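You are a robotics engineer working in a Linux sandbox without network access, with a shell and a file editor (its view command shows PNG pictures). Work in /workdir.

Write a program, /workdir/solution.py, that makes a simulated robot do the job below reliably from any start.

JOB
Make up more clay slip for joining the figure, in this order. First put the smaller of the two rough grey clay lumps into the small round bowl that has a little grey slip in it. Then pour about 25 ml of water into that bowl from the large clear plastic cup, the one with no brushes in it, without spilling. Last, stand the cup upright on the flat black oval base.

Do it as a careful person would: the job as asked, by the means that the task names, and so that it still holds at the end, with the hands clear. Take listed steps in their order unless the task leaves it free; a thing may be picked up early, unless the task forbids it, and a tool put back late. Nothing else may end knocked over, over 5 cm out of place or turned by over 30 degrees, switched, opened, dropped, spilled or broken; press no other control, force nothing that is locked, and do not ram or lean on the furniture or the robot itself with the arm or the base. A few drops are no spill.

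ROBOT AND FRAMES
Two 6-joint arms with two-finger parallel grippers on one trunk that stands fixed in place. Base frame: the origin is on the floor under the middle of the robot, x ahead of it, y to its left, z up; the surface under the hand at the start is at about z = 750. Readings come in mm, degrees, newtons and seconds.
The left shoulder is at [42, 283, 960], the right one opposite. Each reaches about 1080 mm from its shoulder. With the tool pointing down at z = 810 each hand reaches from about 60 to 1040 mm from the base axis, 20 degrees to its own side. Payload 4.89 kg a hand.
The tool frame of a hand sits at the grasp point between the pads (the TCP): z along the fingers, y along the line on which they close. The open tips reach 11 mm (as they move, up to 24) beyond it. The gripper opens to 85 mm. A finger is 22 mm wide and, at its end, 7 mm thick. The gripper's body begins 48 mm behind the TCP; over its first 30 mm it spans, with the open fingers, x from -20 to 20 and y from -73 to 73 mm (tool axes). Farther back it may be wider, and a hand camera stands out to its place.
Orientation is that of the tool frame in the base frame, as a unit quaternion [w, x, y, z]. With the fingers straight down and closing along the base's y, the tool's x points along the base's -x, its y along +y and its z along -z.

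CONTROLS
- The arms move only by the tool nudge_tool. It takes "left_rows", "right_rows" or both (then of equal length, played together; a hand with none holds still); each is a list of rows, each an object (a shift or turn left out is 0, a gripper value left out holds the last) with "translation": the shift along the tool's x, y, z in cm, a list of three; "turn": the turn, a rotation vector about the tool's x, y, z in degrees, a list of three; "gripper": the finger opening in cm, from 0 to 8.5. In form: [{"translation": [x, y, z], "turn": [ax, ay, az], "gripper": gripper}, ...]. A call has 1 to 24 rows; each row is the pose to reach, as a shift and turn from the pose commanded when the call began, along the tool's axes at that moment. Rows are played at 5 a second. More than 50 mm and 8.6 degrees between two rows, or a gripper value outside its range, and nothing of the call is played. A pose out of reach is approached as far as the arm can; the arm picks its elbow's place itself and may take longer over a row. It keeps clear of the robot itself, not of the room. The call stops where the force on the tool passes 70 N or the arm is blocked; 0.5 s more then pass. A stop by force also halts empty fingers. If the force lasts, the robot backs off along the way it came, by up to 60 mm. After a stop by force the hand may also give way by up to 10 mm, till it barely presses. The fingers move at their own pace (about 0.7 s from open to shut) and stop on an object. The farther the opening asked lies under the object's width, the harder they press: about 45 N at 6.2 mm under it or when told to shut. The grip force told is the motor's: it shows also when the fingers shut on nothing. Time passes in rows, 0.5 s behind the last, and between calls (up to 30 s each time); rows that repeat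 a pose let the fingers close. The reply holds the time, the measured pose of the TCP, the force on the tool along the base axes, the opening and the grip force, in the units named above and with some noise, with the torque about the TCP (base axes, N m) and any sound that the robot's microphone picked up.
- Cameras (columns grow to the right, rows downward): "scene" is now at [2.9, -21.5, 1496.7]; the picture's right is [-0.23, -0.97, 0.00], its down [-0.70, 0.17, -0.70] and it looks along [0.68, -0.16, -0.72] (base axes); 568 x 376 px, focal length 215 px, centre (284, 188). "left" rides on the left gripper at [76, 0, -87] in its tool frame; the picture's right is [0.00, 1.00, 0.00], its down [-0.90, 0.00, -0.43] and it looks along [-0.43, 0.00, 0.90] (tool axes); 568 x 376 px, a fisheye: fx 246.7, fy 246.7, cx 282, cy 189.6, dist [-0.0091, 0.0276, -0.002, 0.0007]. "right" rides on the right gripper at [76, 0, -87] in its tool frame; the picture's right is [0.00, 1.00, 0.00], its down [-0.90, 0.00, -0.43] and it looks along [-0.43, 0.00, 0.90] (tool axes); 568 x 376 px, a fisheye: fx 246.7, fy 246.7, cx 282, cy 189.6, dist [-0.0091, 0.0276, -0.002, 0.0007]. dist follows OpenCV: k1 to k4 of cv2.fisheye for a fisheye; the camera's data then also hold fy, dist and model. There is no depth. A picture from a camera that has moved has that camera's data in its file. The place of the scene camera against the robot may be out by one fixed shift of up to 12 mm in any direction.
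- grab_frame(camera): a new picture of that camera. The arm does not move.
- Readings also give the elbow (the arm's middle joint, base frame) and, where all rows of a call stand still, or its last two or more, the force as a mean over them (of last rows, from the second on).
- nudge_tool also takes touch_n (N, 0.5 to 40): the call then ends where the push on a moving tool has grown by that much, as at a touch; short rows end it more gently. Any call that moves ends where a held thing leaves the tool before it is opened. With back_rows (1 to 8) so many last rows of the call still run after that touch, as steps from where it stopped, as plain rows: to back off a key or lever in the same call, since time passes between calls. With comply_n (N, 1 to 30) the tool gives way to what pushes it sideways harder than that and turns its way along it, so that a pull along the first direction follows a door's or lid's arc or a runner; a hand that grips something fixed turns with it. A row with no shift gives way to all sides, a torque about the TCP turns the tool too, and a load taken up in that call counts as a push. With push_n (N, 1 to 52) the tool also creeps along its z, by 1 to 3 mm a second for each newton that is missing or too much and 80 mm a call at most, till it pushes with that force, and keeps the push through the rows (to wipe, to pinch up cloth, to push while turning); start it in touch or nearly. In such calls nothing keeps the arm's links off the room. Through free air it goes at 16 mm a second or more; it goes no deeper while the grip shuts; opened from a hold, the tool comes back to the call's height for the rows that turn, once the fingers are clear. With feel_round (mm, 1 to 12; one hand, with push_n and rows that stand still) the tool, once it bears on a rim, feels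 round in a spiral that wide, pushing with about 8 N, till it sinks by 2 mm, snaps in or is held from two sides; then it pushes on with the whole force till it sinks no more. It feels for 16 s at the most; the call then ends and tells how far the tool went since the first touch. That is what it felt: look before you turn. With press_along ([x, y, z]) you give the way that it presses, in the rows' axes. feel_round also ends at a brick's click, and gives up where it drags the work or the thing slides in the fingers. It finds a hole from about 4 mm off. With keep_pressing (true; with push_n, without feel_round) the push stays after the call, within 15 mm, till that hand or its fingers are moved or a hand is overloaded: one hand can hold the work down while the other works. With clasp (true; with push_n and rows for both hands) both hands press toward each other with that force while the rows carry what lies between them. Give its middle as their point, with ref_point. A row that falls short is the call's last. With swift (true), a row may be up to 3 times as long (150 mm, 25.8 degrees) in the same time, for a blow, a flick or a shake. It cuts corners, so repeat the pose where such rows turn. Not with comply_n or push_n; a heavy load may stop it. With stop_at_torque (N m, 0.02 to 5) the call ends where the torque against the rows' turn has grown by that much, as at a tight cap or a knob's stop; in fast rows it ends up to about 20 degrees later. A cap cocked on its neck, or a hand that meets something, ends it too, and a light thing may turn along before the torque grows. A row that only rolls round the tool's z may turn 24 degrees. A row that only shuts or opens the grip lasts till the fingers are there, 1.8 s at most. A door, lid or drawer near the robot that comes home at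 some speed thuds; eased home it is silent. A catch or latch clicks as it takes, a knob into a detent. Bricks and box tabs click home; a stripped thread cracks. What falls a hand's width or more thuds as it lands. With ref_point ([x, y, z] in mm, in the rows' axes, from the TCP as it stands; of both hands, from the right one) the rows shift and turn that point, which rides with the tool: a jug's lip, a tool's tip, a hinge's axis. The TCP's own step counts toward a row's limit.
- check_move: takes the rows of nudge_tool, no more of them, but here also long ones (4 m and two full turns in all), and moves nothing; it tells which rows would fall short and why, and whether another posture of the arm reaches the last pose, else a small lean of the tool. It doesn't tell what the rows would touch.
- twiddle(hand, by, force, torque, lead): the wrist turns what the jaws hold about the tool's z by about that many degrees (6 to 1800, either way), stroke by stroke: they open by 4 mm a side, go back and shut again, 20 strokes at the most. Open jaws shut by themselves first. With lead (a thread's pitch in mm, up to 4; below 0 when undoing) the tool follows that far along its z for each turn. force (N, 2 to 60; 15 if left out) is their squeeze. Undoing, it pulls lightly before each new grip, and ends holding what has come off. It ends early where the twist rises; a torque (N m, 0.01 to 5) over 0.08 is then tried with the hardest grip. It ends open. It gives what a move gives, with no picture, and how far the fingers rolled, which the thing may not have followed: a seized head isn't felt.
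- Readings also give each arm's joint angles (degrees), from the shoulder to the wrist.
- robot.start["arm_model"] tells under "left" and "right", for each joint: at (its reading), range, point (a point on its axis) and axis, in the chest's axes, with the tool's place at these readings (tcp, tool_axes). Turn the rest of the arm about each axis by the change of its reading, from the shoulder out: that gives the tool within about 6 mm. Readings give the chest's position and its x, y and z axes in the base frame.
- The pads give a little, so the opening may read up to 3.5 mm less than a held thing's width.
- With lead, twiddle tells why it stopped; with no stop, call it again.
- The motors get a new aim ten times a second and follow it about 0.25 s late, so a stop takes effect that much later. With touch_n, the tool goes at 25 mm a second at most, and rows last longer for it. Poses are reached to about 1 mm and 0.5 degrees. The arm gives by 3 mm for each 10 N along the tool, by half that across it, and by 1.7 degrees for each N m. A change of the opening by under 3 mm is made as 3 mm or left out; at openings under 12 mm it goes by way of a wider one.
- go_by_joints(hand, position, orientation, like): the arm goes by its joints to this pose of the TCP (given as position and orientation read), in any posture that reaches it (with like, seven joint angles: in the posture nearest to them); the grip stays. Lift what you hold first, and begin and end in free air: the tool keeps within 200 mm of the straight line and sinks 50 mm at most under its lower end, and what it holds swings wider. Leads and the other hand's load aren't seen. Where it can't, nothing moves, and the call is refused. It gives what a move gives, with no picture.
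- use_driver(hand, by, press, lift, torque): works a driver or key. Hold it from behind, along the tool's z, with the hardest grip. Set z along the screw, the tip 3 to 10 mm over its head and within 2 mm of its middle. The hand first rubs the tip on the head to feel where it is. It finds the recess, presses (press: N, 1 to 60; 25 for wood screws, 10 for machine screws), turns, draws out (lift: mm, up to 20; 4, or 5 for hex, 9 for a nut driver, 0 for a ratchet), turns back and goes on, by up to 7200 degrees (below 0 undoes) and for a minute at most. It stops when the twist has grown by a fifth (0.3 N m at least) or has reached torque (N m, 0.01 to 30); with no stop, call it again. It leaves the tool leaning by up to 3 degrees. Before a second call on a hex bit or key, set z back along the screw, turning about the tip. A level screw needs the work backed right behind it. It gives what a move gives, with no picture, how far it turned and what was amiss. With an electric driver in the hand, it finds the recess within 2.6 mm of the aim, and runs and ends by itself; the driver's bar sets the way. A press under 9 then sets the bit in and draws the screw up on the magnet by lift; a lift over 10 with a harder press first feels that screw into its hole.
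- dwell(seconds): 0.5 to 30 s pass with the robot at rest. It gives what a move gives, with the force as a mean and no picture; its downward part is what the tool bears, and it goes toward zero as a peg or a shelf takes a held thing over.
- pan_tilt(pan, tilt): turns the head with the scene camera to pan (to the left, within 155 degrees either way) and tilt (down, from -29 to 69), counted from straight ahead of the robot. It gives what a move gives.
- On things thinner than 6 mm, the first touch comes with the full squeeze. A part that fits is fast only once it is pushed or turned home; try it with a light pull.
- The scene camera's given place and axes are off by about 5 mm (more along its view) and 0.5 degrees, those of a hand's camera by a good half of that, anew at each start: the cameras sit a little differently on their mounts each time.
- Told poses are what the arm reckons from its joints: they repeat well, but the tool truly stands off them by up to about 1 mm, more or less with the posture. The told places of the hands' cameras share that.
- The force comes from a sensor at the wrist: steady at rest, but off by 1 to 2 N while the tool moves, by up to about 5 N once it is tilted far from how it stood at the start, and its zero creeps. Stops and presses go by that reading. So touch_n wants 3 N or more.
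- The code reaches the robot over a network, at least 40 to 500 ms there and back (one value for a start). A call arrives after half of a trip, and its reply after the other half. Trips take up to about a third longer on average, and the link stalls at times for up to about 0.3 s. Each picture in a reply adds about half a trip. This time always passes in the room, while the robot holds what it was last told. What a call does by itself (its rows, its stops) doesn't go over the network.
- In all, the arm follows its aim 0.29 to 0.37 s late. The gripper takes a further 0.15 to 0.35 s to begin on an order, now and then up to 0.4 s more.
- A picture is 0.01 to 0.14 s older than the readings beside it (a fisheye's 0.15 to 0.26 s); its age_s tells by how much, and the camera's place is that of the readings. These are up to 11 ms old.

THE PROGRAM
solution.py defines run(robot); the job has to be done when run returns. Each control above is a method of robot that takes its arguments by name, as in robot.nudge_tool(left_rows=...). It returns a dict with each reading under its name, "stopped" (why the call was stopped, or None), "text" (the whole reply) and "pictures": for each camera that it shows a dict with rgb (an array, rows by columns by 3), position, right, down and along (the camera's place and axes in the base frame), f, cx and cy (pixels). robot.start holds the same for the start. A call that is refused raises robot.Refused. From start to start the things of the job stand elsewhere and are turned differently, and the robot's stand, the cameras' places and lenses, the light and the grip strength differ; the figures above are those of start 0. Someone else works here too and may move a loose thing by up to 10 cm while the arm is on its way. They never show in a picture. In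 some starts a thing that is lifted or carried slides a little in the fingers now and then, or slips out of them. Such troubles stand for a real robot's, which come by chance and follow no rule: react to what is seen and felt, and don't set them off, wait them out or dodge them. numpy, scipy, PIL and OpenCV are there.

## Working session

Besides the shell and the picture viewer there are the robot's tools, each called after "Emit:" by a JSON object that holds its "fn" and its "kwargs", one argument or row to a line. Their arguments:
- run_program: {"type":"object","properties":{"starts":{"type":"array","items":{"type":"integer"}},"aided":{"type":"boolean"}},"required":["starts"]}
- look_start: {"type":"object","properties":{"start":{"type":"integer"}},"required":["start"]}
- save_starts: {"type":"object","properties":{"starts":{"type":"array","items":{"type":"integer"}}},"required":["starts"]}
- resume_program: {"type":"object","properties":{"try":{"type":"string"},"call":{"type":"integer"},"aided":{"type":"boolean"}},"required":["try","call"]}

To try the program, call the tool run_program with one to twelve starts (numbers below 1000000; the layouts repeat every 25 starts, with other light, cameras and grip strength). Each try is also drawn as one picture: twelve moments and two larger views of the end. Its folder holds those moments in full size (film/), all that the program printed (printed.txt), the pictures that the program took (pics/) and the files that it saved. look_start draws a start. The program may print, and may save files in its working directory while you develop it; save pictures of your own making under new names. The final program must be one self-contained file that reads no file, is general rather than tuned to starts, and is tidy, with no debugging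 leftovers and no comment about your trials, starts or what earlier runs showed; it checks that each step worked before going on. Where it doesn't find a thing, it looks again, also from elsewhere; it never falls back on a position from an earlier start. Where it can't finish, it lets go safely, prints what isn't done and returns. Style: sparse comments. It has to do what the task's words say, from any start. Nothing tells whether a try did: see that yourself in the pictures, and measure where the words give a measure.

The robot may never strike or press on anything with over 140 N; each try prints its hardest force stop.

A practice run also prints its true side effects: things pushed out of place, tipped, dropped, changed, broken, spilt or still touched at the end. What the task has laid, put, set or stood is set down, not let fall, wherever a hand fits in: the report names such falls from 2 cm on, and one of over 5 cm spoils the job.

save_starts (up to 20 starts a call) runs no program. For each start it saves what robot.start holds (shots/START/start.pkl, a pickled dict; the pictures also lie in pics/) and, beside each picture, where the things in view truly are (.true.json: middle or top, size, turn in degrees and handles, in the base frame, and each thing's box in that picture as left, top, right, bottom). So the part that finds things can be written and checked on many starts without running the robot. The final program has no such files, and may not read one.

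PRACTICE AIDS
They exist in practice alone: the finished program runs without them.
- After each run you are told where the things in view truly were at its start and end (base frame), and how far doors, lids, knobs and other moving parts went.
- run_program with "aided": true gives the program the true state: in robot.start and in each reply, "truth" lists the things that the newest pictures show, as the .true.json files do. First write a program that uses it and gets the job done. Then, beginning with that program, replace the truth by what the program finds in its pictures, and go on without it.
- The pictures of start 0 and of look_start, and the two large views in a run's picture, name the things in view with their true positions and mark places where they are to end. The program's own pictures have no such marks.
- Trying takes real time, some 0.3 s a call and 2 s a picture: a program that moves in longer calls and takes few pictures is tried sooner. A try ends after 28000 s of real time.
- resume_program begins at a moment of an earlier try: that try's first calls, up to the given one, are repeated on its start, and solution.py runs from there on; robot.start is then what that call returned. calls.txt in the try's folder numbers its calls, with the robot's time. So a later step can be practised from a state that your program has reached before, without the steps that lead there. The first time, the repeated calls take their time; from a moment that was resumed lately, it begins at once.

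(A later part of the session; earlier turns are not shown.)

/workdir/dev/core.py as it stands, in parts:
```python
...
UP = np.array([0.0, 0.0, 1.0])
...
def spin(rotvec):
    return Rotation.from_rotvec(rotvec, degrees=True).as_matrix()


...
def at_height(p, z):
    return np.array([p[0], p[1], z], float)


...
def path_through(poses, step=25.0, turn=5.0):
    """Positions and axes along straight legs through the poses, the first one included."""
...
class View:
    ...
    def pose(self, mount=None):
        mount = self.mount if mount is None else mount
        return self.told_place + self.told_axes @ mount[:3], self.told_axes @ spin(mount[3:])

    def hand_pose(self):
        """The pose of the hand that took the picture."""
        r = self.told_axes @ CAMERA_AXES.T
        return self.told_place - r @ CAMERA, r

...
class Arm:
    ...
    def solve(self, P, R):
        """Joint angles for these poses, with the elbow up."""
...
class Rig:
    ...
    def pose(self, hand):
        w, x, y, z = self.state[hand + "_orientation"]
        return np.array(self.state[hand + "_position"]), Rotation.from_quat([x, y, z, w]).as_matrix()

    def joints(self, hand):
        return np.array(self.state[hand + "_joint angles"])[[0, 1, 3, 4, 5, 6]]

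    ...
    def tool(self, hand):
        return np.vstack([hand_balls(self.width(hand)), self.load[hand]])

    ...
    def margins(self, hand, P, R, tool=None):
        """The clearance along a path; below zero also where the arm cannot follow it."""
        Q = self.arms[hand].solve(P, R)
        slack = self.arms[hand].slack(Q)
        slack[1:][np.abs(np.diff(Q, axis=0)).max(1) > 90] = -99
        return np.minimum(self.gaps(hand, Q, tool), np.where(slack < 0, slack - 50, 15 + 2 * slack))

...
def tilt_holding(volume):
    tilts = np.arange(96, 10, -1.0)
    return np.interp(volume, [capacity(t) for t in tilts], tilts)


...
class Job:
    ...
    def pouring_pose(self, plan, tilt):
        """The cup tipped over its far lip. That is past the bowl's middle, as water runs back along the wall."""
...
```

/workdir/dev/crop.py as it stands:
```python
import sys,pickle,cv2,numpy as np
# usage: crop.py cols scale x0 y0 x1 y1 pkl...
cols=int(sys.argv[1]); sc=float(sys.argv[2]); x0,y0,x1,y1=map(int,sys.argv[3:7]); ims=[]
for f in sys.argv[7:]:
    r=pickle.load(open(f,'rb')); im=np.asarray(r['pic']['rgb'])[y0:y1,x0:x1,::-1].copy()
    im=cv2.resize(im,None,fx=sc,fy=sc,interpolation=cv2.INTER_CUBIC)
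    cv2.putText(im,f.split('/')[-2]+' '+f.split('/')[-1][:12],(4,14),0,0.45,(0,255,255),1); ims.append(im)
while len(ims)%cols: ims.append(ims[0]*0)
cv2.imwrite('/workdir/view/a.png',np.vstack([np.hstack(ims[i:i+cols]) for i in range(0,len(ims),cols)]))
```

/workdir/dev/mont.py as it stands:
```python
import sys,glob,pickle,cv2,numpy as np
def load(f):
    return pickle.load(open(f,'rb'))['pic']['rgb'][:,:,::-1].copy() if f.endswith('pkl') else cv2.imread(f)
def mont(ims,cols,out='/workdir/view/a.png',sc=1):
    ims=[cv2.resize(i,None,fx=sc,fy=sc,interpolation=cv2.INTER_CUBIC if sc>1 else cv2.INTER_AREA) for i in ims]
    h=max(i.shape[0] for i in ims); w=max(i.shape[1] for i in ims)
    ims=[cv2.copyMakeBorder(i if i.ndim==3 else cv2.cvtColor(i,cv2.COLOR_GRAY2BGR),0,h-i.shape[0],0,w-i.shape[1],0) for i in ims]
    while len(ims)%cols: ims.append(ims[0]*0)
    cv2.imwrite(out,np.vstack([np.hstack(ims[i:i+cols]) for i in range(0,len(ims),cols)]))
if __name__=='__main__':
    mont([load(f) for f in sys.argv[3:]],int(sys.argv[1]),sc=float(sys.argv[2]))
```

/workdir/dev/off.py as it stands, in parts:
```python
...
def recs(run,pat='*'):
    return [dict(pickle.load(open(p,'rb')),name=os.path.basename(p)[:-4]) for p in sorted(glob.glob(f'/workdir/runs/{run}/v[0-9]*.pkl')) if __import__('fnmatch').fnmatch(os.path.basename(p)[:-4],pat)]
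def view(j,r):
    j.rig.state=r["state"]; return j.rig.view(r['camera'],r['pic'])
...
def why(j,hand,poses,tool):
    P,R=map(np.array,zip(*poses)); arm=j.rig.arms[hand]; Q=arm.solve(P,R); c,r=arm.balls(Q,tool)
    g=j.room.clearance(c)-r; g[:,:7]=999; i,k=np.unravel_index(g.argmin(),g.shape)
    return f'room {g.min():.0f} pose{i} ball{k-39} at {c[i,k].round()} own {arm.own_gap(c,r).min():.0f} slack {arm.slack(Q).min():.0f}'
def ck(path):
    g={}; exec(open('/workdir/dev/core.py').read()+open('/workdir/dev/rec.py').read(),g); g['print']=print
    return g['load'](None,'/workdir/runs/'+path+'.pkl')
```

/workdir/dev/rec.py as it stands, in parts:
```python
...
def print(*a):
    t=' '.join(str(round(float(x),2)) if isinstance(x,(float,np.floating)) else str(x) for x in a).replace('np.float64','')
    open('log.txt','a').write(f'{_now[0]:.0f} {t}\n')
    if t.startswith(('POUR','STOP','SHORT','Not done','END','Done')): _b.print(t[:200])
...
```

Emit:
{"fn": "run_program", "kwargs": {
  "starts": [2,5,6,11,14,7]
}}

```text
start 2: the program ran to its end; ended at 171 s after 86 calls; force stops 0; side effects: none; picture: runs/035_start2/film.png
truly, at the start (base frame, mm): small clay lump middle [632.0, 72.0, 820.0]; slip bowl middle [593.0, 277.0, 770.0], turned -90.0 degrees; clear water cup middle [780.0, -148.0, 804.0], turned -142.0 degrees; black oval base middle [344.0, -139.0, 754.0], turned 43.0 degrees; spray button middle [635.0, -141.0, 876.0], slid to -0.0 (shut 0.0, open 6.0); big clay lump middle [702.0, 157.0, 821.0]; clay-crusted tub middle [600.0, 426.0, 812.0], turned -50.0 degrees; blue paint tube middle [648.0, 322.0, 761.0], turned -36.0 degrees; turntable plate middle [686.0, 115.0, 804.0], turned to -0.0 degrees (shut 0.0,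 open 360.0); pink-tipped stick middle [666.0, 263.0, 754.0], turned -31.0 degrees; grey wooden stick middle [675.0, 272.0, 754.0], turned -26.0 degrees; small spray bottle middle [635.0, -141.0, 807.0], turned -90.0 degrees; cream plastic smoother middle [572.0, 340.0, 751.0], turned -6.0 degrees; blue ball tool middle [646.0, 379.0, 756.0], turned 176.0 degrees; lid middle [657.0, 414.0, 764.0], turned -16.0 degrees; lid middle [745.0, 354.0, 764.0], turned -150.0 degrees
truly, at the end (base frame, mm): small clay lump middle [593.0, 277.0, 764.0]; slip bowl middle [593.0, 277.0, 770.0], turned -90.0 degrees; clear water cup middle [476.0, 213.0, 804.0], turned 108.0 degrees; black oval base middle [344.0, -139.0, 754.0], turned 43.0 degrees; toothpick middle [572.0, 320.0, 751.0], turned -29.0 degrees; cream plastic smoother middle [572.0, 340.0, 751.0], turned -6.0 degrees; clay-crusted tub middle [600.0, 426.0, 812.0], turned -50.0 degrees; big clay lump middle [702.0, 157.0, 821.0]; blue paint tube middle [648.0, 322.0, 761.0], turned -36.0 degrees; pink-tipped stick middle [666.0, 263.0, 754.0], turned -31.0 degrees; turntable plate middle [686.0, 115.0, 804.0], turned to -0.0 degrees (shut 0.0, open 360.0); grey wooden stick middle [675.0, 272.0, 754.0], turned -26.0 degrees; blue ball tool middle [646.0, 379.0, 756.0], turned 176.0 degrees; lid middle [657.0, 414.0, 764.0], turned -16.0 degrees; yellow paint pot middle [662.0, 436.0, 764.0], turned -16.0 degrees; pink smoothing stick middle [619.0, -54.0, 752.0], turned -149.0 degrees
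truly, parts that move: spray button slides from 0 (shut) to 6 (open) mm: -0 at the start, -0 to -0 on the way, -0 at the end; turntable plate turns from 0 (shut) to 360 (open) degrees: -0 at the start, -0 to 0.1 on the way, -0 at the end
STOP 81.7 stopped in row 4 (left hand): the held thing left the tool; the commanded pose is now the measured one
Not done: 25 ml of water into the bowl; the cup onto the base (no clear way for the right arm).

start 5: the program ran to its end; ended at 296 s after 142 calls; force stops 0; side effects: none; picture: runs/035_start5/film.png
truly, at the start (base frame, mm): small clay lump middle [732.0, 72.0, 820.0]; slip bowl middle [693.0, 276.0, 770.0], turned -90.0 degrees; clear water cup middle [880.0, -148.0, 804.0], turned -142.0 degrees; black oval base middle [435.0, -21.0, 754.0], turned -65.0 degrees; clay-crusted tub middle [700.0, 426.0, 812.0], turned -50.0 degrees; spray button middle [735.0, -141.0, 876.0], slid to -0.0 (shut 0.0, open 6.0); cream plastic smoother middle [672.0, 340.0, 751.0], turned -6.0 degrees; lid middle [758.0, 414.0, 764.0], turned -16.0 degrees; yellow paint pot middle [762.0, 436.0, 764.0], turned -16.0 degrees; lid middle [821.0, 553.0, 831.0], turned -90.0 degrees; blue ball tool middle [746.0, 379.0, 756.0], turned 176.0 degrees; blue paint tube middle [748.0, 322.0, 761.0], turned -36.0 degrees; small spray bottle middle [735.0, -141.0, 807.0], turned -90.0 degrees; lid middle [876.0, 477.0, 835.0], turned -50.0 degrees; white glue bottle middle [821.0, 553.0, 794.0], turned -90.0 degrees; lid middle [845.0, 354.0, 764.0], turned -150.0 degrees
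truly, at the end (base frame, mm): small clay lump middle [692.0, 277.0, 764.0]; slip bowl middle [693.0, 276.0, 770.0], turned -90.0 degrees; clear water cup middle [436.0, -20.0, 813.0], turned 42.0 degrees; black oval base middle [435.0, -21.0, 754.0], turned -65.0 degrees; spray button middle [735.0, -141.0, 876.0], slid to -0.0 (shut 0.0, open 6.0); pink smoothing stick middle [719.0, -55.0, 752.0], turned -149.0 degrees; small spray bottle middle [735.0, -141.0, 807.0], turned -90.0 degrees; turntable plate middle [786.0, 115.0, 804.0], turned to -0.1 degrees (shut 0.0, open 360.0); big clay lump middle [802.0, 157.0, 821.0]; blue hook tool middle [791.0, -56.0, 754.0], turned -127.0 degrees; paint-stained tissue middle [738.0, -228.0, 751.0], its own corners [[638.0, -237.0, 750.0], [673.0, -305.0, 751.0], [838.0, -220.0, 751.0], [804.0, -152.0, 751.0]], 100% lying open; grey tissue middle [752.0, -243.0, 750.0], its own corners [[643.0, -273.0, 750.0], [697.0, -342.0, 750.0], [861.0, -213.0, 750.0], [806.0, -144.0, 750.0]], 100% lying open; clay-crusted tub middle [700.0, 426.0, 812.0], turned -50.0 degrees
truly, parts that move: spray button slides from 0 (shut) to 6 (open) mm: -0 at the start, -0 to -0 on the way, -0 at the end; turntable plate turns from 0 (shut) to 360 (open) degrees: -0 at the start, -0.1 to 0.1 on the way, -0.1 at the end
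POUR full 88.6 poured 0.0 tilt None extra None
POUR full 88.6 poured 14.7 tilt 66.01 extra 0.0
POUR full 88.6 poured 18.4 tilt 67.58 extra 1.0
POUR full 88.6 poured 23.6 tilt 68.58 extra 1.3
END [435.52 -20.81 759.  ] [434.9  -20.08 867.75] [434.55 -21.04 759.  ]
Done: the lump and 24 ml of water are in the bowl, the cup is on the base.

start 6: the program ran to its end; ended at 185 s after 87 calls; force stops 0; side effects: none; picture: runs/035_start6/film.png
truly, at the start (base frame, mm): small clay lump middle [682.0, 72.0, 820.0]; slip bowl middle [643.0, 276.0, 770.0], turned -90.0 degrees; clear water cup middle [830.0, -148.0, 804.0], turned -142.0 degrees; black oval base middle [466.0, 159.0, 754.0], turned 144.0 degrees; spray button middle [685.0, -141.0, 876.0], slid to -0.0 (shut 0.0, open 6.0); clay-crusted tub middle [650.0, 426.0, 812.0], turned -50.0 degrees; small spray bottle middle [685.0, -141.0, 807.0], turned -90.0 degrees; lid middle [771.0, 553.0, 831.0], turned -90.0 degrees; yellow paint pot middle [712.0, 436.0, 764.0], turned -16.0 degrees; lid middle [708.0, 414.0, 764.0], turned -16.0 degrees; lid middle [826.0, 477.0, 835.0], turned -50.0 degrees; pink smoothing stick middle [669.0, -55.0, 752.0], turned -149.0 degrees; cream plastic smoother middle [622.0, 340.0, 751.0], turned -6.0 degrees; white glue bottle middle [771.0, 553.0, 794.0], turned -90.0 degrees; blue ball tool middle [696.0, 379.0, 756.0], turned 176.0 degrees; blue paint tube middle [698.0, 322.0, 761.0], turned -36.0 degrees
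truly, at the end (base frame, mm): small clay lump middle [644.0, 277.0, 764.0]; slip bowl middle [643.0, 276.0, 770.0], turned -90.0 degrees; clear water cup middle [523.0, 356.0, 804.0], turned 111.0 degrees; black oval base middle [466.0, 159.0, 754.0], turned 144.0 degrees; clay-crusted tub middle [650.0, 426.0, 812.0], turned -50.0 degrees; cream plastic smoother middle [622.0, 340.0, 751.0], turned -6.0 degrees; blue paint tube middle [698.0, 322.0, 761.0], turned -36.0 degrees; lid middle [708.0, 414.0, 764.0], turned -16.0 degrees; blue ball tool middle [696.0, 379.0, 756.0], turned 176.0 degrees; yellow paint pot middle [712.0, 436.0, 764.0], turned -16.0 degrees; pink-tipped stick middle [716.0, 263.0, 754.0], turned -31.0 degrees; grey wooden stick middle [725.0, 272.0, 754.0], turned -26.0 degrees; big clay lump middle [752.0, 157.0, 821.0]; lid middle [795.0, 354.0, 764.0], turned -150.0 degrees; lid middle [771.0, 553.0, 831.0], turned -90.0 degrees; pink paint pot middle [805.0, 337.0, 764.0], turned -150.0 degrees
truly, parts that move: spray button slides from 0 (shut) to 6 (open) mm: -0 at the start, -0 to -0 on the way, -0 at the end; turntable plate turns from 0 (shut) to 360 (open) degrees: -0 at the start, -0.1 to 0.2 on the way, -0.1 at the end
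Not done: 25 ml of water into the bowl; the cup onto the base (no clear way for the right arm).

start 11: the program ran to its end; ended at 254 s after 126 calls; force stops 0; side effects: none; picture: runs/035_start11/film.png
truly, at the start (base frame, mm): small clay lump middle [498.0, -891.0, 820.0]; slip bowl middle [615.0, -719.0, 770.0], turned -135.0 degrees; clear water cup middle [447.0, -1151.0, 804.0], turned 173.0 degrees; black oval base middle [65.0, -886.0, 754.0], turned 148.0 degrees; cream plastic smoother middle [645.0, -659.0, 751.0], turned -51.0 degrees; clay-crusted tub middle [725.0, -618.0, 812.0], turned -95.0 degrees; blue paint tube middle [686.0, -725.0, 761.0], turned -81.0 degrees; big clay lump middle [608.0, -880.0, 821.0]; blue ball tool middle [725.0, -684.0, 756.0], turned 131.0 degrees; turntable plate middle [567.0, -898.0, 804.0], turned to -0.0 degrees (shut 0.0, open 360.0); yellow paint pot middle [777.0, -655.0, 764.0], turned -61.0 degrees; white turntable middle [567.0, -898.0, 772.0], turned -135.0 degrees
truly, at the end (base frame, mm): small clay lump middle [615.0, -718.0, 764.0]; slip bowl middle [615.0, -719.0, 770.0], turned -135.0 degrees; clear water cup middle [65.0, -886.0, 813.0], turned -179.0 degrees; black oval base middle [65.0, -886.0, 754.0], turned 148.0 degrees; spray button middle [349.0, -1043.0, 876.0], slid to -0.0 (shut 0.0, open 6.0); clay rabbit charm middle [227.0, -1186.0, 809.0], turned -163.0 degrees; small spray bottle middle [349.0, -1043.0, 807.0], turned -135.0 degrees; paint-stained tissue middle [290.0, -1108.0, 751.0], its own corners [[213.0, -1043.0, 750.0], [190.0, -1116.0, 751.0], [367.0, -1172.0, 751.0], [390.0, -1100.0, 751.0]], 100% lying open; clay cat charm middle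 [238.0, -1233.0, 809.0], turned -130.0 degrees; grey tissue middle [289.0, -1127.0, 750.0], its own corners [[191.0, -1071.0, 750.0], [181.0, -1159.0, 750.0], [388.0, -1183.0, 750.0], [398.0, -1096.0, 750.0]], 100% lying open; paint-stained foam tray middle [148.0, -1297.0, 821.0], turned -139.0 degrees; white drying plate middle [203.0, -1273.0, 802.0], turned -135.0 degrees; grey plastic dish middle [203.0, -1273.0, 780.0], turned -135.0 degrees; blue plastic dish middle [203.0, -1273.0, 772.0], turned -135.0 degrees; pink smoothing stick middle [399.0, -971.0, 752.0], turned 166.0 degrees
truly, parts that move: turntable plate turns from 0 (shut) to 360 (open) degrees: -0 at the start, -0 to 0.2 on the way, 0.1 at the end; spray button slides from 0 (shut) to 6 (open) mm: -0 at the start, -0 to -0 on the way, -0 at the end
POUR full 89.5 poured 0.0 tilt None extra None
POUR full 89.5 poured 15.6 tilt 65.88 extra -0.1
POUR full 89.5 poured 24.6 tilt 67.3 extra -0.0
END [  66.  -885.9  759. ] [  65.98 -886.6   866.91] [  65.09 -886.12  759.  ]
Done: the lump and 25 ml of water are in the bowl, the cup is on the base.

start 14: the program ran to its end; ended at 371 s after 166 calls; force stops 0; side effects: none; picture: runs/035_start14/film.png
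truly, at the start (base frame, mm): small clay lump middle [682.0, 22.0, 820.0]; slip bowl middle [643.0, 226.0, 770.0], turned -90.0 degrees; clear water cup middle [584.0, -214.0, 804.0], turned 17.0 degrees; black oval base middle [455.0, -37.0, 754.0], turned -137.0 degrees; spray button middle [685.0, -191.0, 876.0], slid to -0.0 (shut 0.0, open 6.0); small spray bottle middle [685.0, -191.0, 807.0], turned -90.0 degrees; clay rabbit charm middle [699.0, -378.0, 809.0], turned -118.0 degrees; small split ring middle [663.0, -408.0, 799.0], turned -90.0 degrees; clay cat charm middle [740.0, -404.0, 809.0], turned -85.0 degrees; clay-crusted tub middle [650.0, 376.0, 812.0], turned -50.0 degrees; paint-stained tissue middle [688.0, -278.0, 751.0], its own corners [[588.0, -287.0, 750.0], [623.0, -355.0, 751.0], [788.0, -270.0, 751.0], [754.0, -202.0, 751.0]], 100% lying open; grey tissue middle [702.0, -293.0, 750.0], its own corners [[593.0, -323.0, 750.0], [647.0, -392.0, 750.0], [811.0, -263.0, 750.0], [756.0, -194.0, 750.0]], 100% lying open; white pen middle [520.0, -183.0, 754.0], turned 108.0 degrees; clay bear charm middle [792.0, -405.0, 808.0], turned -77.0 degrees; pink smoothing stick middle [669.0, -105.0, 752.0], turned -149.0 degrees; cream plastic smoother middle [622.0, 290.0, 751.0], turned -6.0 degrees
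truly, at the end (base frame, mm): small clay lump middle [642.0, 227.0, 764.0]; slip bowl middle [643.0, 226.0, 770.0], turned -90.0 degrees; clear water cup middle [454.0, -36.0, 813.0], turned -171.0 degrees; black oval base middle [455.0, -37.0, 754.0], turned -137.0 degrees; spray button middle [685.0, -191.0, 876.0], slid to -0.0 (shut 0.0, open 6.0); white pen middle [520.0, -183.0, 754.0], turned 108.0 degrees; turntable plate middle [736.0, 65.0, 804.0], turned to -0.2 degrees (shut 0.0, open 360.0); pink smoothing stick middle [669.0, -105.0, 752.0], turned -149.0 degrees; small spray bottle middle [685.0, -191.0, 807.0], turned -90.0 degrees; big clay lump middle [752.0, 107.0, 821.0]; blue hook tool middle [741.0, -106.0, 754.0], turned -127.0 degrees; pink-tipped stick middle [716.0, 213.0, 754.0], turned -31.0 degrees; paint-stained tissue middle [688.0, -278.0, 751.0], its own corners [[588.0, -287.0, 750.0], [623.0, -355.0, 751.0], [788.0, -270.0, 751.0], [754.0, -202.0, 751.0]], 100% lying open; grey wooden stick middle [725.0, 222.0, 754.0], turned -26.0 degrees; clay-crusted tub middle [650.0, 376.0, 812.0], turned -50.0 degrees; cream plastic smoother middle [622.0, 290.0, 751.0], turned -6.0 degrees
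truly, parts that move: spray button slides from 0 (shut) to 6 (open) mm: -0 at the start, -0 to -0 on the way, -0 at the end; turntable plate turns from 0 (shut) to 360 (open) degrees: -0 at the start, -0.2 to -0 on the way, -0.2 at the end
POUR full 86.8 poured 0.0 tilt None extra None
POUR full 86.8 poured 19.0 tilt 66.28 extra -0.6
POUR full 86.8 poured 18.9 tilt 67.21 extra 0.3
POUR full 86.8 poured 20.8 tilt 67.81 extra 0.7
POUR full 86.8 poured 22.3 tilt 68.41 extra 1.0
POUR full 86.8 poured 28.2 tilt 69.01 extra 0.7
END [454.1  -36.59 759.  ] [453.28 -34.84 866.69] [454.05 -36.17 759.  ]
Done: the lump and 28 ml of water are in the bowl, the cup is on the base.

start 7: the program ran to its end; ended at 264 s after 131 calls; force stops 0; side effects: none; picture: runs/035_start7/film.png
truly, at the start (base frame, mm): small clay lump middle [632.0, -28.0, 820.0]; slip bowl middle [593.0, 176.0, 770.0], turned -90.0 degrees; clear water cup middle [780.0, -248.0, 804.0], turned -142.0 degrees; black oval base middle [467.0, -1.0, 754.0], turned -165.0 degrees; spray button middle [635.0, -241.0, 876.0], slid to -0.0 (shut 0.0, open 6.0); small spray bottle middle [635.0, -241.0, 807.0], turned -90.0 degrees; clay-crusted tub middle [600.0, 326.0, 812.0], turned -50.0 degrees; pink smoothing stick middle [619.0, -155.0, 752.0], turned -149.0 degrees; blue hook tool middle [691.0, -156.0, 754.0], turned -127.0 degrees; turntable plate middle [686.0, 15.0, 804.0], turned to -0.0 degrees (shut 0.0, open 360.0); lid middle [855.0, -222.0, 822.0], turned -162.0 degrees; paint-stained tissue middle [638.0, -328.0, 751.0], its own corners [[538.0, -337.0, 750.0], [573.0, -405.0, 751.0], [738.0, -320.0, 751.0], [704.0, -252.0, 751.0]], 100% lying open; cream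 plastic smoother middle [572.0, 240.0, 751.0], turned -6.0 degrees; big clay lump middle [702.0, 57.0, 821.0]; lid middle [657.0, 314.0, 764.0], turned -16.0 degrees; grey tissue middle [652.0, -343.0, 750.0], its own corners [[543.0, -373.0, 750.0], [597.0, -442.0, 750.0], [761.0, -313.0, 750.0], [706.0, -244.0, 750.0]], 100% lying open
truly, at the end (base frame, mm): small clay lump middle [593.0, 177.0, 764.0]; slip bowl middle [593.0, 176.0, 770.0], turned -90.0 degrees; clear water cup middle [466.0, 0.0, 813.0], turned 163.0 degrees; black oval base middle [467.0, -1.0, 754.0], turned -165.0 degrees; big clay lump middle [702.0, 57.0, 821.0]; turntable plate middle [686.0, 15.0, 804.0], turned to -0.2 degrees (shut 0.0, open 360.0); spray button middle [635.0, -241.0, 876.0], slid to -0.0 (shut 0.0, open 6.0); pink-tipped stick middle [666.0, 163.0, 754.0], turned -31.0 degrees; pink smoothing stick middle [619.0, -155.0, 752.0], turned -149.0 degrees; grey wooden stick middle [675.0, 172.0, 754.0], turned -26.0 degrees; blue paint tube middle [648.0, 222.0, 761.0], turned -36.0 degrees; cream plastic smoother middle [572.0, 240.0, 751.0], turned -6.0 degrees; blue hook tool middle [691.0, -156.0, 754.0], turned -127.0 degrees; small spray bottle middle [635.0, -241.0, 807.0], turned -90.0 degrees; clay-crusted tub middle [600.0, 326.0, 812.0], turned -50.0 degrees; blue ball tool middle [646.0, 279.0, 756.0], turned 176.0 degrees
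truly, parts that move: spray button slides from 0 (shut) to 6 (open) mm: -0 at the start, -0 to -0 on the way, -0 at the end; turntable plate turns from 0 (shut) to 360 (open) degrees: -0 at the start, -0.2 to -0 on the way, -0.2 at the end
POUR full 95.3 poured 0.0 tilt None extra None
POUR full 95.3 poured 7.2 tilt 65.03 extra 1.1
POUR full 95.3 poured 24.3 tilt 67.61 extra 1.2
END [466.8   -0.72 759.  ] [466.15  -0.47 867.49] [466.67  -1.59 759.  ]
Done: the lump and 24 ml of water are in the bowl, the cup is on the base.
```

```bash
cd /workdir; for s in 2 6; do echo "== $s"; sed -n '/checkpoint a/,$p' runs/035_start$s/log.txt | cut -c1-170| grep -v '^  \+\(~\|\^\)'; done; for s in 5 14 7; do echo "== $s"; sed -n '/checkpoint c/,/checkpoint d/p' runs/035_start$s/log.txt | cut -c1-110; grep -h -E 'reach 3|left' runs/035_start$s/log.txt | cut -c1-100; done
```

```text
== 2
49 checkpoint a 32
49 lump Lump(area=2243.75, middle=array([633.03,  73.19,   0.  ]), top=(832.9628355425707), narrow=(-152.08630310663486)) [((2.6), 'left', (-62.08630310663486)), ((1.3), 
70 match 0.75 2 -2
76 grip 55 55.1 0.0
78 grip 50 50.4 0.1
80 grip 45 45.2 0.2
82 STOP 81.7 stopped in row 4 (left hand): the held thing left the tool; the commanded pose is now the measured one
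83 grip 40 38.7 3.1
90 carried None 38.5 2.5
90 bowl [592.07 277.33 789.83] [593.06 277.37 790.  ]
94 release [592.9 277.  797. ] 38.5 2.7 45.0
107 in bowl [592.64 277.56 790.  ] 0.09
107 checkpoint b 54
117 grasp 14.0 right 21 [ 10. -88.]
129 reach 3 False [0.17 0.39 0.25] 0.96 [85.54  0.61]
132 reach 2 False [0.12 0.01 0.5 ] 0.9 [85.54  0.62]
136 reach 0 False [ 0.01 -0.07  0.68] 0.81 [88.93  0.37]
138 pinch 6.5 42.1
140   watch 1 0.73 [-0.  40.2 -3.6] [0.  7.8] 0.1 6.5 41.9
144   watch 1 0.74 [ 1.2 40.3 -4.7] [-1.2  7.8] 3.3 6.5 42.3
144 checkpoint c 76
153   watch 1 0.83 [ 0.1 40.  -3.9] [0.3 7.8] 0.5 6.5 42.4
153 past slip bowl [592.64 277.56 790.  ] [592.39 277.3  790.  ]
153 pour plan 6.86 ((112.64316360494121), 90, 12)
153 Not done: 25 ml of water into the bowl; the cup onto the base (no clear way for the right arm).
153 Traceback (most recent call last):
  File "solution.py", line 1541, in run
    job.use_cup()
  File "solution.py", line 1508, in use_cup
    self.pour_water()
  File "solution.py", line 1432, in pour_water
    plan, tilt, sure = self.go_to_bowl(), None, False
  File "solution.py", line 1395, in go_to_bowl
    self.carry_cup(*self.pouring_pose(plan, READING_TILT))
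  File "solution.py", line 1339, in carry_cup
    self.rig.travel(self.hand, p, r, step=25, turn=6)
  File "solution.py", line 596, in travel
    raise Halt(f"no clear way for the {hand} arm")
<run_path>.Halt: no clear way for the right arm

153 stand [476. 214. 750.] 24.77 -93.26
159   watch 3 0.62 [-0.3 40.2 -4.3] [-0.1  7.7] 0.7 5.7 41.8
165 down True [ 0.57  0.15 -0.47] [-0.5, -1.2, 0.7] 41.6
171 left [0.36 0.28 0.05] 0.97 [82.91  0.58]
== 6
56 checkpoint a 32
56 lump Lump(area=2350.0, middle=array([683.22,  72.22,   0.  ]), top=(832.7066853997666), narrow=(-156.8541137665975)) [((2.6), 'left', (-66.8541137665975)), ((-55.5), '
77 match 0.76 2 -2
83 grip 55 55.1 0.1
86 grip 50 50.5 0.1
88 grip 45 45.2 0.9
90 grip 40 40.0 2.8
97 carried None 40.0 2.5
97 bowl [643.16 276.46 789.6 ] [643.51 276.3  790.  ]
101 release [643.5 276.1 796.4] 40.0 2.5 46.17
116 in bowl [643.44 276.66 790.  ] 0.07
116 checkpoint b 53
127 grasp 13.1 right 19 [-86. -36.]
138 reach 3 False [-0.19  0.36  0.25] 0.96 [85.54  0.56]
141 reach 2 False [ 0.41 -0.39  0.43] 0.91 [86.9   0.58]
145 reach 0 False [-0.25  0.23  0.62] 0.76 [90.25  0.37]
148 pinch 6.4 44.4
150   watch 1 0.76 [-0.1 40.1 -2.5] [0.2 7.8] 0.5 6.4 44.5
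154   watch 3 0.68 [ 1.2 40.1 -4. ] [-0.9  7.8] 3.0 6.4 44.0
154 checkpoint c 75
164   watch 1 0.83 [-0.4 40.1 -3.2] [-0.3  7.7] 0.7 6.1 43.4
164 past slip bowl [643.44 276.66 790.  ] [643.12 276.11 790.  ]
164 pour plan 6.86 ((135.0477482169805), 90, 12)
164 Not done: 25 ml of water into the bowl; the cup onto the base (no clear way for the right arm).
164 Traceback (most recent call last):
  File "solution.py", line 1541, in run
    job.use_cup()
  File "solution.py", line 1508, in use_cup
    self.pour_water()
  File "solution.py", line 1432, in pour_water
    plan, tilt, sure = self.go_to_bowl(), None, False
  File "solution.py", line 1395, in go_to_bowl
    self.carry_cup(*self.pouring_pose(plan, READING_TILT))
  File "solution.py", line 1339, in carry_cup
    self.rig.travel(self.hand, p, r, step=25, turn=6)
  File "solution.py", line 596, in travel
    raise Halt(f"no clear way for the {hand} arm")
<run_path>.Halt: no clear way for the right arm

164 stand [524. 356. 750.] 24.0 -90.88
172   watch 1 0.77 [-0.4 40.1 -3.4] [-0.4  7.8] 0.8 6.1 43.7
178 down True [ 0.6   0.02 -0.5 ] [0.4, 0.5, 1.2] 43.3
184 left [-0.53  0.08  0.01] 0.96 [85.54  0.5 ]
== 5
142 checkpoint c 75
154   watch 1 0.79 [-0.2 40.3 -4.4] [-0.4  7.8] 0.5 6.1 41.7
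154 past slip bowl [692.2  277.51 790.  ] [693.07 276.51 790.  ]
154 pour plan 6.87 ((127.74068880596846), 90, 12)
163   watch 1 0.82 [-0.  40.3 -4.2] [-0.6  7.8] 1.0 6.1 41.9
163 water 0 92.6 0.55 [692.25 275.65 790.  ] [693.07 276.51 790.  ]
166   watch 1 0.8 [-0.2 40.3 -4.5] [0.1 7.8] 0.4 6.1 41.5
166 water 6 87.8 0.6 [692.   275.58 790.  ] [693.07 276.51 790.  ]
168   watch 1 0.84 [-0.1 40.2 -4.6] [0.  7.8] 0.3 6.1 41.8
168 water 3 88.6 0.61 [692.12 276.2  790.  ] [693.07 276.51 790.  ]
168 POUR full 88.6 poured 0.0 tilt None extra None
188   watch 1 0.81 [-0.2 40.3 -4.3] [-0.4  7.8] 0.5 6.1 41.9
188 water 0 73.8 0.55 [692.32 276.01 790.  ] [693.07 276.51 790.  ]
191   watch 1 0.82 [-0.  40.2 -4.4] [-0.4  7.8] 0.7 6.1 42.2
191 water 6 71.9 0.59 [692.03 275.85 790.  ] [693.07 276.51 790.  ]
193   watch 1 0.82 [-0.1 40.3 -4.3] [-0.5  7.8] 0.8 6.1 42.3
193 water 3 74.4 0.59 [691.85 275.65 790.  ] [693.07 276.51 790.  ]
193 POUR full 88.6 poured 14.7 tilt 66.01 extra 0.0
213   watch 1 0.84 [-0.7 40.3 -4.3] [-1.9  7.8] 2.4 5.5 40.7
213 water 0 70.1 0.56 [692.   275.72 790.01] [693.07 276.51 790.  ]
216   watch 1 0.84 [-0.7 40.3 -4.5] [-1.7  7.8] 2.2 5.5 41.0
216 water 6 68.3 0.63 [692.06 276.12 789.99] [693.07 276.51 790.  ]
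218   watch 1 0.83 [-0.7 40.3 -4.2] [-2.1  7.8] 2.7 5.5 41.4
218 water 3 70.7 0.55 [692.28 275.84 790.  ] [693.07 276.51 790.  ]
218 POUR full 88.6 poured 18.4 tilt 67.58 extra 1.0
237   watch 1 0.86 [-0.8 40.3 -4.1] [-1.8  7.8] 2.2 5.5 41.4
237 water 0 65.5 0.53 [692.04 275.85 790.  ] [693.07 276.51 790.  ]
240   watch 1 0.82 [-0.7 40.3 -4.3] [-1.9  7.8] 2.4 5.5 41.4
240 water 6 64.4 0.6 [692.07 275.91 790.  ] [693.07 276.51 790.  ]
240 POUR full 88.6 poured 23.6 tilt 68.58 extra 1.3
245 checkpoint d 121
49 lump Lump(area=2418.75, middle=array([733.32,  73.17,   0.  ]), top=(832.7954193325415), narrow=(
128 reach 3 False [0.3  0.35 0.18] 0.95 [90.25  0.61]
285 left [0.56 0.24 0.32] 0.96 [63.54  0.47]
== 14
152 checkpoint c 75
164   watch 1 0.74 [-0.3 40.3 -4. ] [0.1 7.7] 0.5 6.0 21.0
164 past slip bowl [642.59 226.75 790.  ] [641.29 227.45 790.  ]
164 pour plan 6.87 ((123.08223912552953), 90, 12)
173   watch 1 0.79 [-0.  40.3 -4.1] [-0.   7.8] 0.1 6.0 20.7
173 water 0 87.1 0.58 [641.56 226.83 790.  ] [641.29 227.45 790.  ]
176   watch 1 0.79 [ 0.  40.1 -4.3] [-0.1  7.8] 0.3 6.0 21.0
176 water 6 85.9 0.65 [641.45 226.84 790.  ] [641.29 227.45 790.  ]
180   watch 1 0.82 [-0.  40.3 -4.1] [-0.   7.8] 0.0 6.0 21.5
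180 water 3 86.8 0.63 [641.52 227.18 790.  ] [641.29 227.45 790.  ]
180 POUR full 86.8 poured 0.0 tilt None extra None
200   watch 1 0.77 [-0.3 40.3 -3.9] [0.1 7.7] 0.5 6.0 20.9
200 water 0 68.3 0.57 [641.62 226.91 790.  ] [641.29 227.45 790.  ]
204   watch 1 0.79 [-0.1 40.3 -4.2] [0.3 7.7] 0.7 6.0 21.1
204 water 6 67.2 0.64 [641.71 226.91 790.  ] [641.29 227.45 790.  ]
204 POUR full 86.8 poured 19.0 tilt 66.28 extra -0.6
224   watch 1 0.77 [-0.  40.3 -4.1] [-0.   7.7] 0.1 6.0 21.3
224 water 0 68.6 0.57 [641.82 226.57 790.  ] [641.29 227.45 790.  ]
227   watch 1 0.8 [ 0.  40.2 -4.2] [-0.   7.7] 0.1 6.0 20.9
227 water 6 67.3 0.64 [641.68 226.53 790.  ] [641.29 227.45 790.  ]
230   watch 1 0.8 [-0.  40.3 -4. ] [0.1 7.8] 0.2 6.0 21.0
230 water 3 67.9 0.6 [641.57 226.84 790.  ] [641.29 227.45 790.  ]
230 POUR full 86.8 poured 18.9 tilt 67.21 extra 0.3
251   watch 1 0.78 [-0.1 40.3 -4. ] [0.  7.7] 0.2 6.0 21.3
251 water 0 66.2 0.58 [641.45 226.43 790.  ] [641.29 227.45 790.  ]
254   watch 1 0.8 [-0.1 40.2 -4.3] [0.4 7.8] 0.8 6.0 21.3
254 water 6 64.8 0.63 [641.62 226.55 790.  ] [641.29 227.45 790.  ]
257   watch 1 0.8 [-0.  40.3 -4.1] [0.  7.7] 0.1 6.0 20.5
257 water 3 66.0 0.58 [641.7  226.64 790.  ] [641.29 227.45 790.  ]
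257 POUR full 86.8 poured 20.8 tilt 67.81 extra 0.7
277   watch 1 0.78 [-0.2 40.3 -3.8] [0.1 7.7] 0.4 6.0 21.2
277 water 0 64.8 0.58 [641.57 226.94 790.  ] [641.29 227.45 790.  ]
281   watch 1 0.8 [-0.1 40.2 -4.1] [0.3 7.8] 0.7 6.0 20.8
281 water 6 62.6 0.62 [641.52 226.75 790.  ] [641.29 227.45 790.  ]
283   watch 1 0.79 [-0.1 40.3 -4. ] [0.  7.7] 0.2 6.0 21.2
283 water 3 64.4 0.57 [641.36 226.69 790.  ] [641.29 227.45 790.  ]
283 POUR full 86.8 poured 22.3 tilt 68.41 extra 1.0
304   watch 1 0.8 [-0.2 40.3 -3.9] [0.2 7.7] 0.7 6.0 20.6
304 water 0 59.0 0.6 [641.67 226.82 790.  ] [641.29 227.45 790.  ]
307   watch 1 0.79 [ 0.  40.2 -4.2] [0.1 7.8] 0.2 6.0 20.9
307 water 6 57.8 0.57 [641.1  226.25 790.  ] [641.29 227.45 790.  ]
310   watch 1 0.78 [-0.2 40.3 -3.8] [0.2 7.7] 0.6 6.0 20.5
310 water 3 58.6 0.6 [641.51 227.31 790.  ] [641.29 227.45 790.  ]
310 POUR full 86.8 poured 28.2 tilt 69.01 extra 0.7
316 checkpoint d 145
54 lump Lump(area=2293.75, middle=array([682.32,  22.37,   0.  ]), top=(832.3730239171302), narrow=(
136 reach 3 False [0.23 0.43 0.17] 0.96 [86.22  0.61]
358 left [-0.58  0.9   0.17] 0.95 [60.38  0.36]
== 7
147 checkpoint c 75
156   watch 1 0.74 [ 0.2 40.  -7.2] [0.5 7.7] 4.0 4.8 42.0
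156 past slip bowl [592.99 176.81 790.  ] [592.63 175.68 790.  ]
156 pour plan 6.87 ((-121.80613151382653), 90, 12)
165   watch 3 0.68 [-0.  39.5 -7.2] [0.9 7.4] 0.8 4.8 41.2
165 water 0 96.1 0.42 [593.44 176.09 790.  ] [592.63 175.68 790.  ]
168   watch 3 0.68 [ 0.2 39.6 -7.6] [0.9 7.7] 0.8 4.8 41.2
168 water 6 92.7 0.6 [593.63 175.97 789.99] [592.63 175.68 790.  ]
172   watch 1 0.71 [ 0.  39.6 -7.4] [0.8 7.7] 0.8 4.8 41.7
172 water 3 94.4 0.58 [593.35 176.19 790.  ] [592.63 175.68 790.  ]
174   watch 1 0.7 [-0.  39.8 -7.1] [0.6 7.6] 0.4 4.8 41.8
174 water 9 79.9 0.14 [593.53 175.58 790.02] [592.63 175.68 790.  ]
178   watch 3 0.65 [ 0.  39.6 -7.3] [0.9 7.4] 0.9 4.8 42.2
178 water -3 98.1 0.37 [593.48 176.28 790.  ] [592.63 175.68 790.  ]
178 POUR full 95.3 poured 0.0 tilt None extra None
198   watch 1 0.69 [ 0.1 39.7 -7.1] [0.5 7.7] 0.3 4.8 41.8
198 water 0 88.8 0.48 [593.46 175.89 790.  ] [592.63 175.68 790.  ]
201   watch 1 0.7 [-0.  39.7 -7.4] [1.1 7.7] 1.2 4.8 41.7
201 water 6 85.6 0.59 [593.61 176.11 790.  ] [592.63 175.68 790.  ]
204   watch 3 0.68 [ 0.1 39.6 -7.3] [0.3 7.5] 0.5 4.8 41.2
204 water 3 88.0 0.62 [593.46 175.95 790.  ] [592.63 175.68 790.  ]
204 POUR full 95.3 poured 7.2 tilt 65.03 extra 1.1
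224   watch 1 0.7 [-0.  39.7 -7.4] [1.  7.7] 1.1 4.8 41.5
224 water 0 72.0 0.41 [593.49 176.34 790.  ] [592.63 175.68 790.  ]
226   watch 1 0.69 [ 0.1 39.7 -7.3] [0.8 7.7] 0.6 4.8 42.1
226 water 6 70.5 0.61 [593.56 175.68 789.98] [592.63 175.68 790.  ]
229   watch 3 0.68 [-0.  39.7 -7.4] [1.  7.7] 1.2 4.8 41.5
229 water 3 71.0 0.5 [593.51 175.91 790.  ] [592.63 175.68 790.  ]
229 POUR full 95.3 poured 24.3 tilt 67.61 extra 1.2
235 checkpoint d 114
50 lump Lump(area=2287.5, middle=array([633.77, -28.93,   0.  ]), top=(832.6254557901877), narrow=(-
132 reach 3 False [-0.93  0.75  0.23] 0.96 [94.31  0.61]
253 left [-0.43  0.4   0.09] 0.93 [71.82  0.55]
```

```bash
cd /workdir/dev && cat > t30.py <<'EOF'
from off import *
import re
for run in sys.argv[1:]:
    j=ck(run+'/ck_c'); log=open(f'/workdir/runs/{run}/log.txt').read()
    L=re.findall(r'POUR full (\S+) poured (\S+) tilt (\S+)',log)[1:]
    for rec,l in zip(recs(run,'*pour_to*'),L):
        v=view(j,rec); p,r=j.rig.pose('right'); a=r@j.hold[1]; a2=v.hand_pose()[1]@j.hold[1]; left=float(l[0])-float(l[1])
        t=np.degrees(np.arccos(a[2,2])); t2=np.degrees(np.arccos(a2[2,2]))
        print(run,rec['name'][:4],'cmd',l[2],'real',round(t,2),round(t2,2),'poured',l[1],'extra',round(t2-tilt_holding(left),2),j.rig.joints('right').round(), j.rig.state['right_wrist_torque'])
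EOF
python3 t30.py 034_start0 035_start5 035_start11 035_start14 035_start7; python3 crop.py 3 2 300 110 520 310 ../runs/035_start14/*pour_to* ../runs/035_start7/*pour_to* ../runs/035_start11/*pour_to*
```

```text
034_start0 v014 cmd 66.04 real 66.5 66.41 poured 17.5 extra -0.01 [ 40.  63.  61. 183.  92. -89.] [-0.09, -0.02, -0.01]
034_start0 v017 cmd 67.18 real 67.24 67.19 poured 26.4 extra -0.59 [ 40.  64.  61. 184.  92. -89.] [-0.04, -0.08, 0.04]
035_start5 v034 cmd 66.01 real 65.97 66.01 poured 14.7 extra 0.05 [ 40.  64.  60. 182.  92. -89.] [-0.28, 0.2, -0.13]
035_start5 v038 cmd 67.58 real 67.49 67.43 poured 18.4 extra 0.91 [ 40.  64.  61. 185.  92. -89.] [-0.28, 0.2, -0.12]
035_start5 v042 cmd 68.58 real 68.45 68.47 poured 23.6 extra 1.16 [ 40.  64.  61. 186.  92. -89.] [-0.21, 0.25, 0.0]
035_start11 v034 cmd 65.88 real 65.98 66.01 poured 15.6 extra 0.05 [ -51.   36.  124.  212.   59. -112.] [-0.25, -0.55, -0.18]
035_start11 v037 cmd 67.3 real 67.49 67.53 poured 24.6 extra 0.21 [ -51.   36.  125.  215.   58. -111.] [-0.3, -0.64, -0.24]
035_start14 v034 cmd 66.28 real 66.82 66.7 poured 19.0 extra -0.17 [ 41.  56.  78. 192.  96. -86.] [-0.03, 0.17, 0.06]
035_start14 v037 cmd 67.21 real 67.05 67.12 poured 18.9 extra 0.25 [ 41.  56.  78. 193.  96. -86.] [-0.01, 0.28, 0.16]
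035_start14 v041 cmd 67.81 real 67.88 67.77 poured 20.8 extra 0.61 [ 41.  56.  78. 194.  97. -86.] [0.0, 0.23, 0.16]
035_start14 v045 cmd 68.41 real 68.28 68.3 poured 22.3 extra 0.91 [ 41.  56.  78. 195.  97. -86.] [-0.1, 0.29, 0.08]
035_start14 v049 cmd 69.01 real 68.92 68.85 poured 28.2 extra 0.54 [ 41.  57.  78. 196.  97. -86.] [-0.05, 0.22, 0.06]
035_start7 v036 cmd 65.03 real 64.73 64.77 poured 7.2 extra 0.85 [ 28.  61.  42.  65.  44. 133.] [-0.18, -0.19, 0.29]
035_start7 v040 cmd 67.61 real 67.83 67.8 poured 24.3 extra 1.4 [ 27.  62.  40.  61.  42. 130.] [-0.19, -0.15, 0.37]
```

View /workdir/view/a.png

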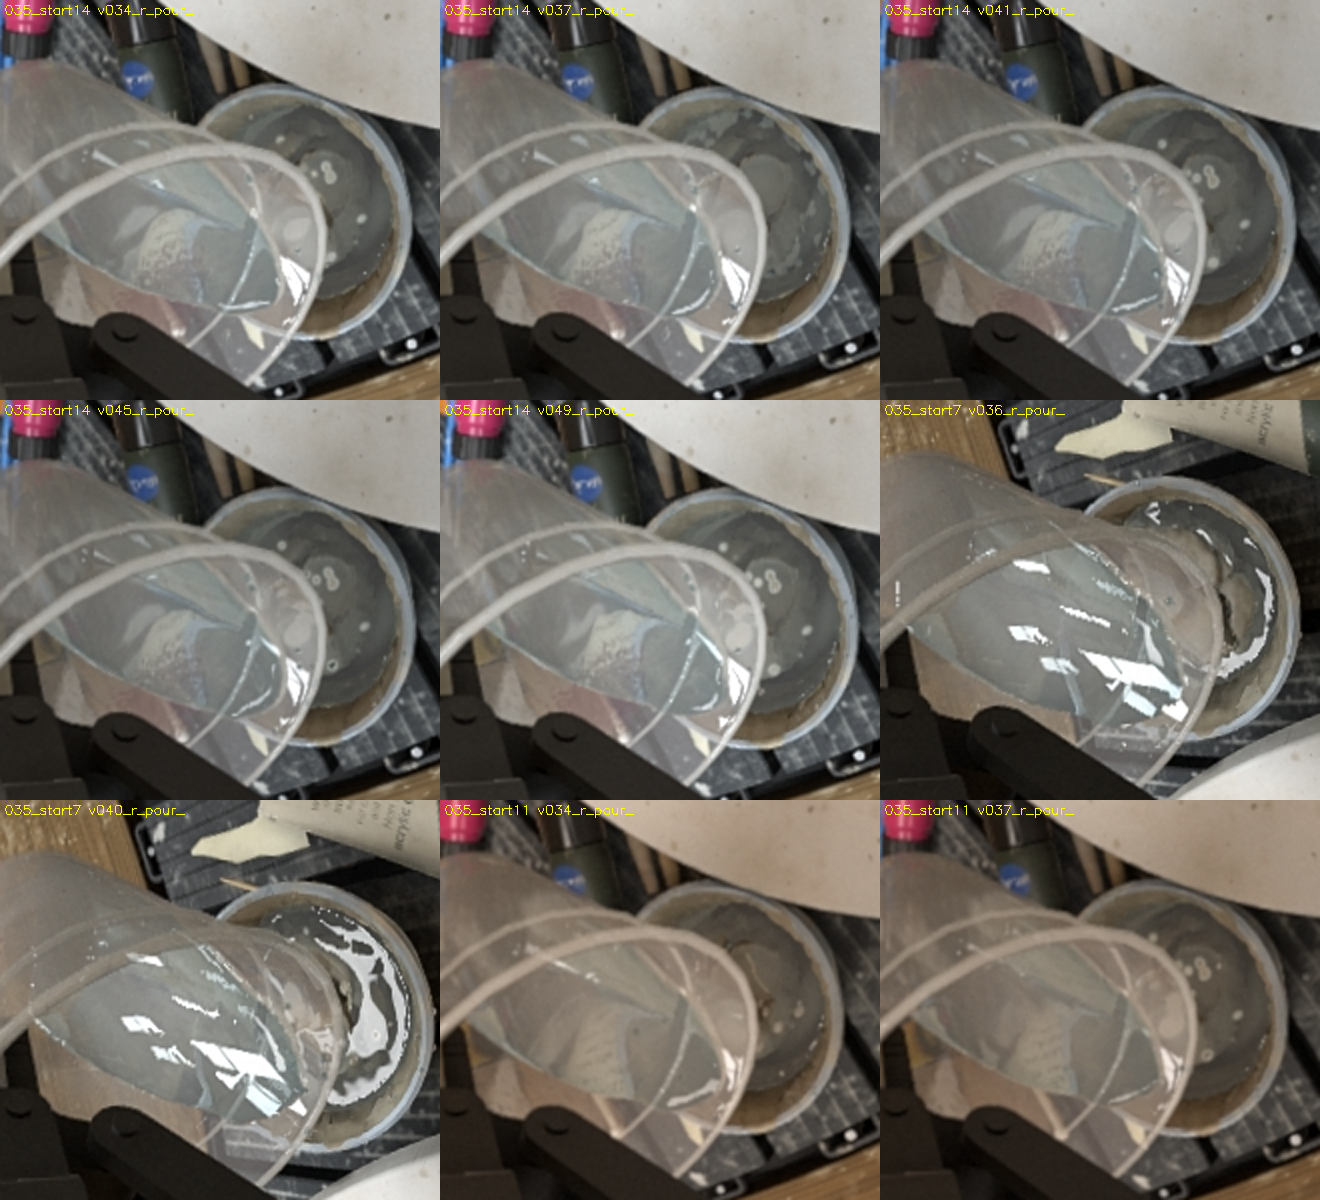

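```bash
cd /workdir/dev && cat > t31.py <<'EOF'
from off import *
for run,plan in (('035_start2',(112.64,90,12)),('035_start6',(135.05,90,12))):
    j=ck(run+'/ck_c'); rec=recs(run,'*look_*')[-1] if 0 else [r for r in recs(run) if 'watch_cup-look' in r['name']][0]; j.rig.state=rec['state']
    rig=j.rig; h='right'; p0,r0=rig.pose(h); p,r=j.pouring_pose(plan,42)
    print(run,p0,rig.joints(h).round(),p,rig.arms[h].solve(p[None],r[None]).round())
    half=spin(Rotation.from_matrix(r@r0.T).as_rotvec(degrees=True)/2)@r0
    z=max(p0[2],p[2])
    for name,poses in (('direct',[(p0,r0),(p,r)]),('long',[(p0,r0),(at_height((p0+p)/2,z),spin(UP*180)@half),(at_height(p,z),r),(p,r)])):
        P,R=path_through(poses,15); print(name,rig.margins(h,P,R).round(), rig.arms[h].solve(P,R)[::4,5].round(),why(j,h,list(zip(P,R)),rig.tool(h)))
EOF
python3 t31.py
```

```text
035_start2 [683.3 215.2 966. ] [ 38.  60.  26.  92.  96. 138.] [640.58 297.55 912.39] [[ 46.  55.  57. 144. 103. -70.]]
direct [  35.   38.   37.   35.   33.   31.   24.  -50.  -55. -149.  -53.   19.   24.   24.   24.   22.   20.   18.   15.   13.    9.    7.    6.    6.    4.    7.
   10.   11.   13.   16.   17.] [ 138.  157.  176. -164. -144. -123. -102.  -81.] room 4 pose24 ball25 at [666. 263. 824.] own 73 slack -8
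long [ 35.  31.  26.  19. -53. -61. -66. -66. -66. -66. -66. -66. -66. -66. -66. -66. -66. -66. -66. -66. -66. -66. -66. -66. -66. -66. -66. -66. -66. -66. -66.
 -66. -66. -66. -66. -66. -66. -52.  29.  42.  48.  48.  49.  50.  51.  48.  45.  44.  33.  25.  17.] [138. 119. 100.  82.  63.  46.  29.  14.  -2. -21. -40. -60. -70.] room 17 pose50 ball25 at [649. 293. 811.] own 53 slack -16
035_start6 [708.  187.3 966.6] [ 36.  63.  20.  86.  97. 156.] [679.71 313.   913.06] [[ 41.  58.  51. 143.  88. -93.]]
direct [  23.   24.   26.   18.  -53.  -57. -149.  -52.   18.   17.   20.   23.   20.   17.   14.    9.    7.    9.   11.   17.   20.   19.   19.   16.] [ 156.  174. -168. -149. -129. -109.] room 7 pose16 ball24 at [693. 259. 828.] own 91 slack -7
long [ 23.  18. -51. -56. -66. -66. -66. -66. -66. -66. -66. -66. -66. -66. -66. -66. -66. -66. -66. -66. -66. -66. -66. -66. -66. -66. -66. -66. -66. -66. -66.
 -66. -66. -66. -66. -66. -66. -66. -66. -66. -66. -66. -57.  20.  32.  41.  46.  43.  39.  36.  33.  30.  27.  24.  21.  19.  16.  16.  16.] [156. 137. 118. 100.  81.  63.  45.  28.  12.  -6. -25. -45. -65. -84. -93.] room 16 pose57 ball31 at [691. 353. 850.] own 60 slack -16
```

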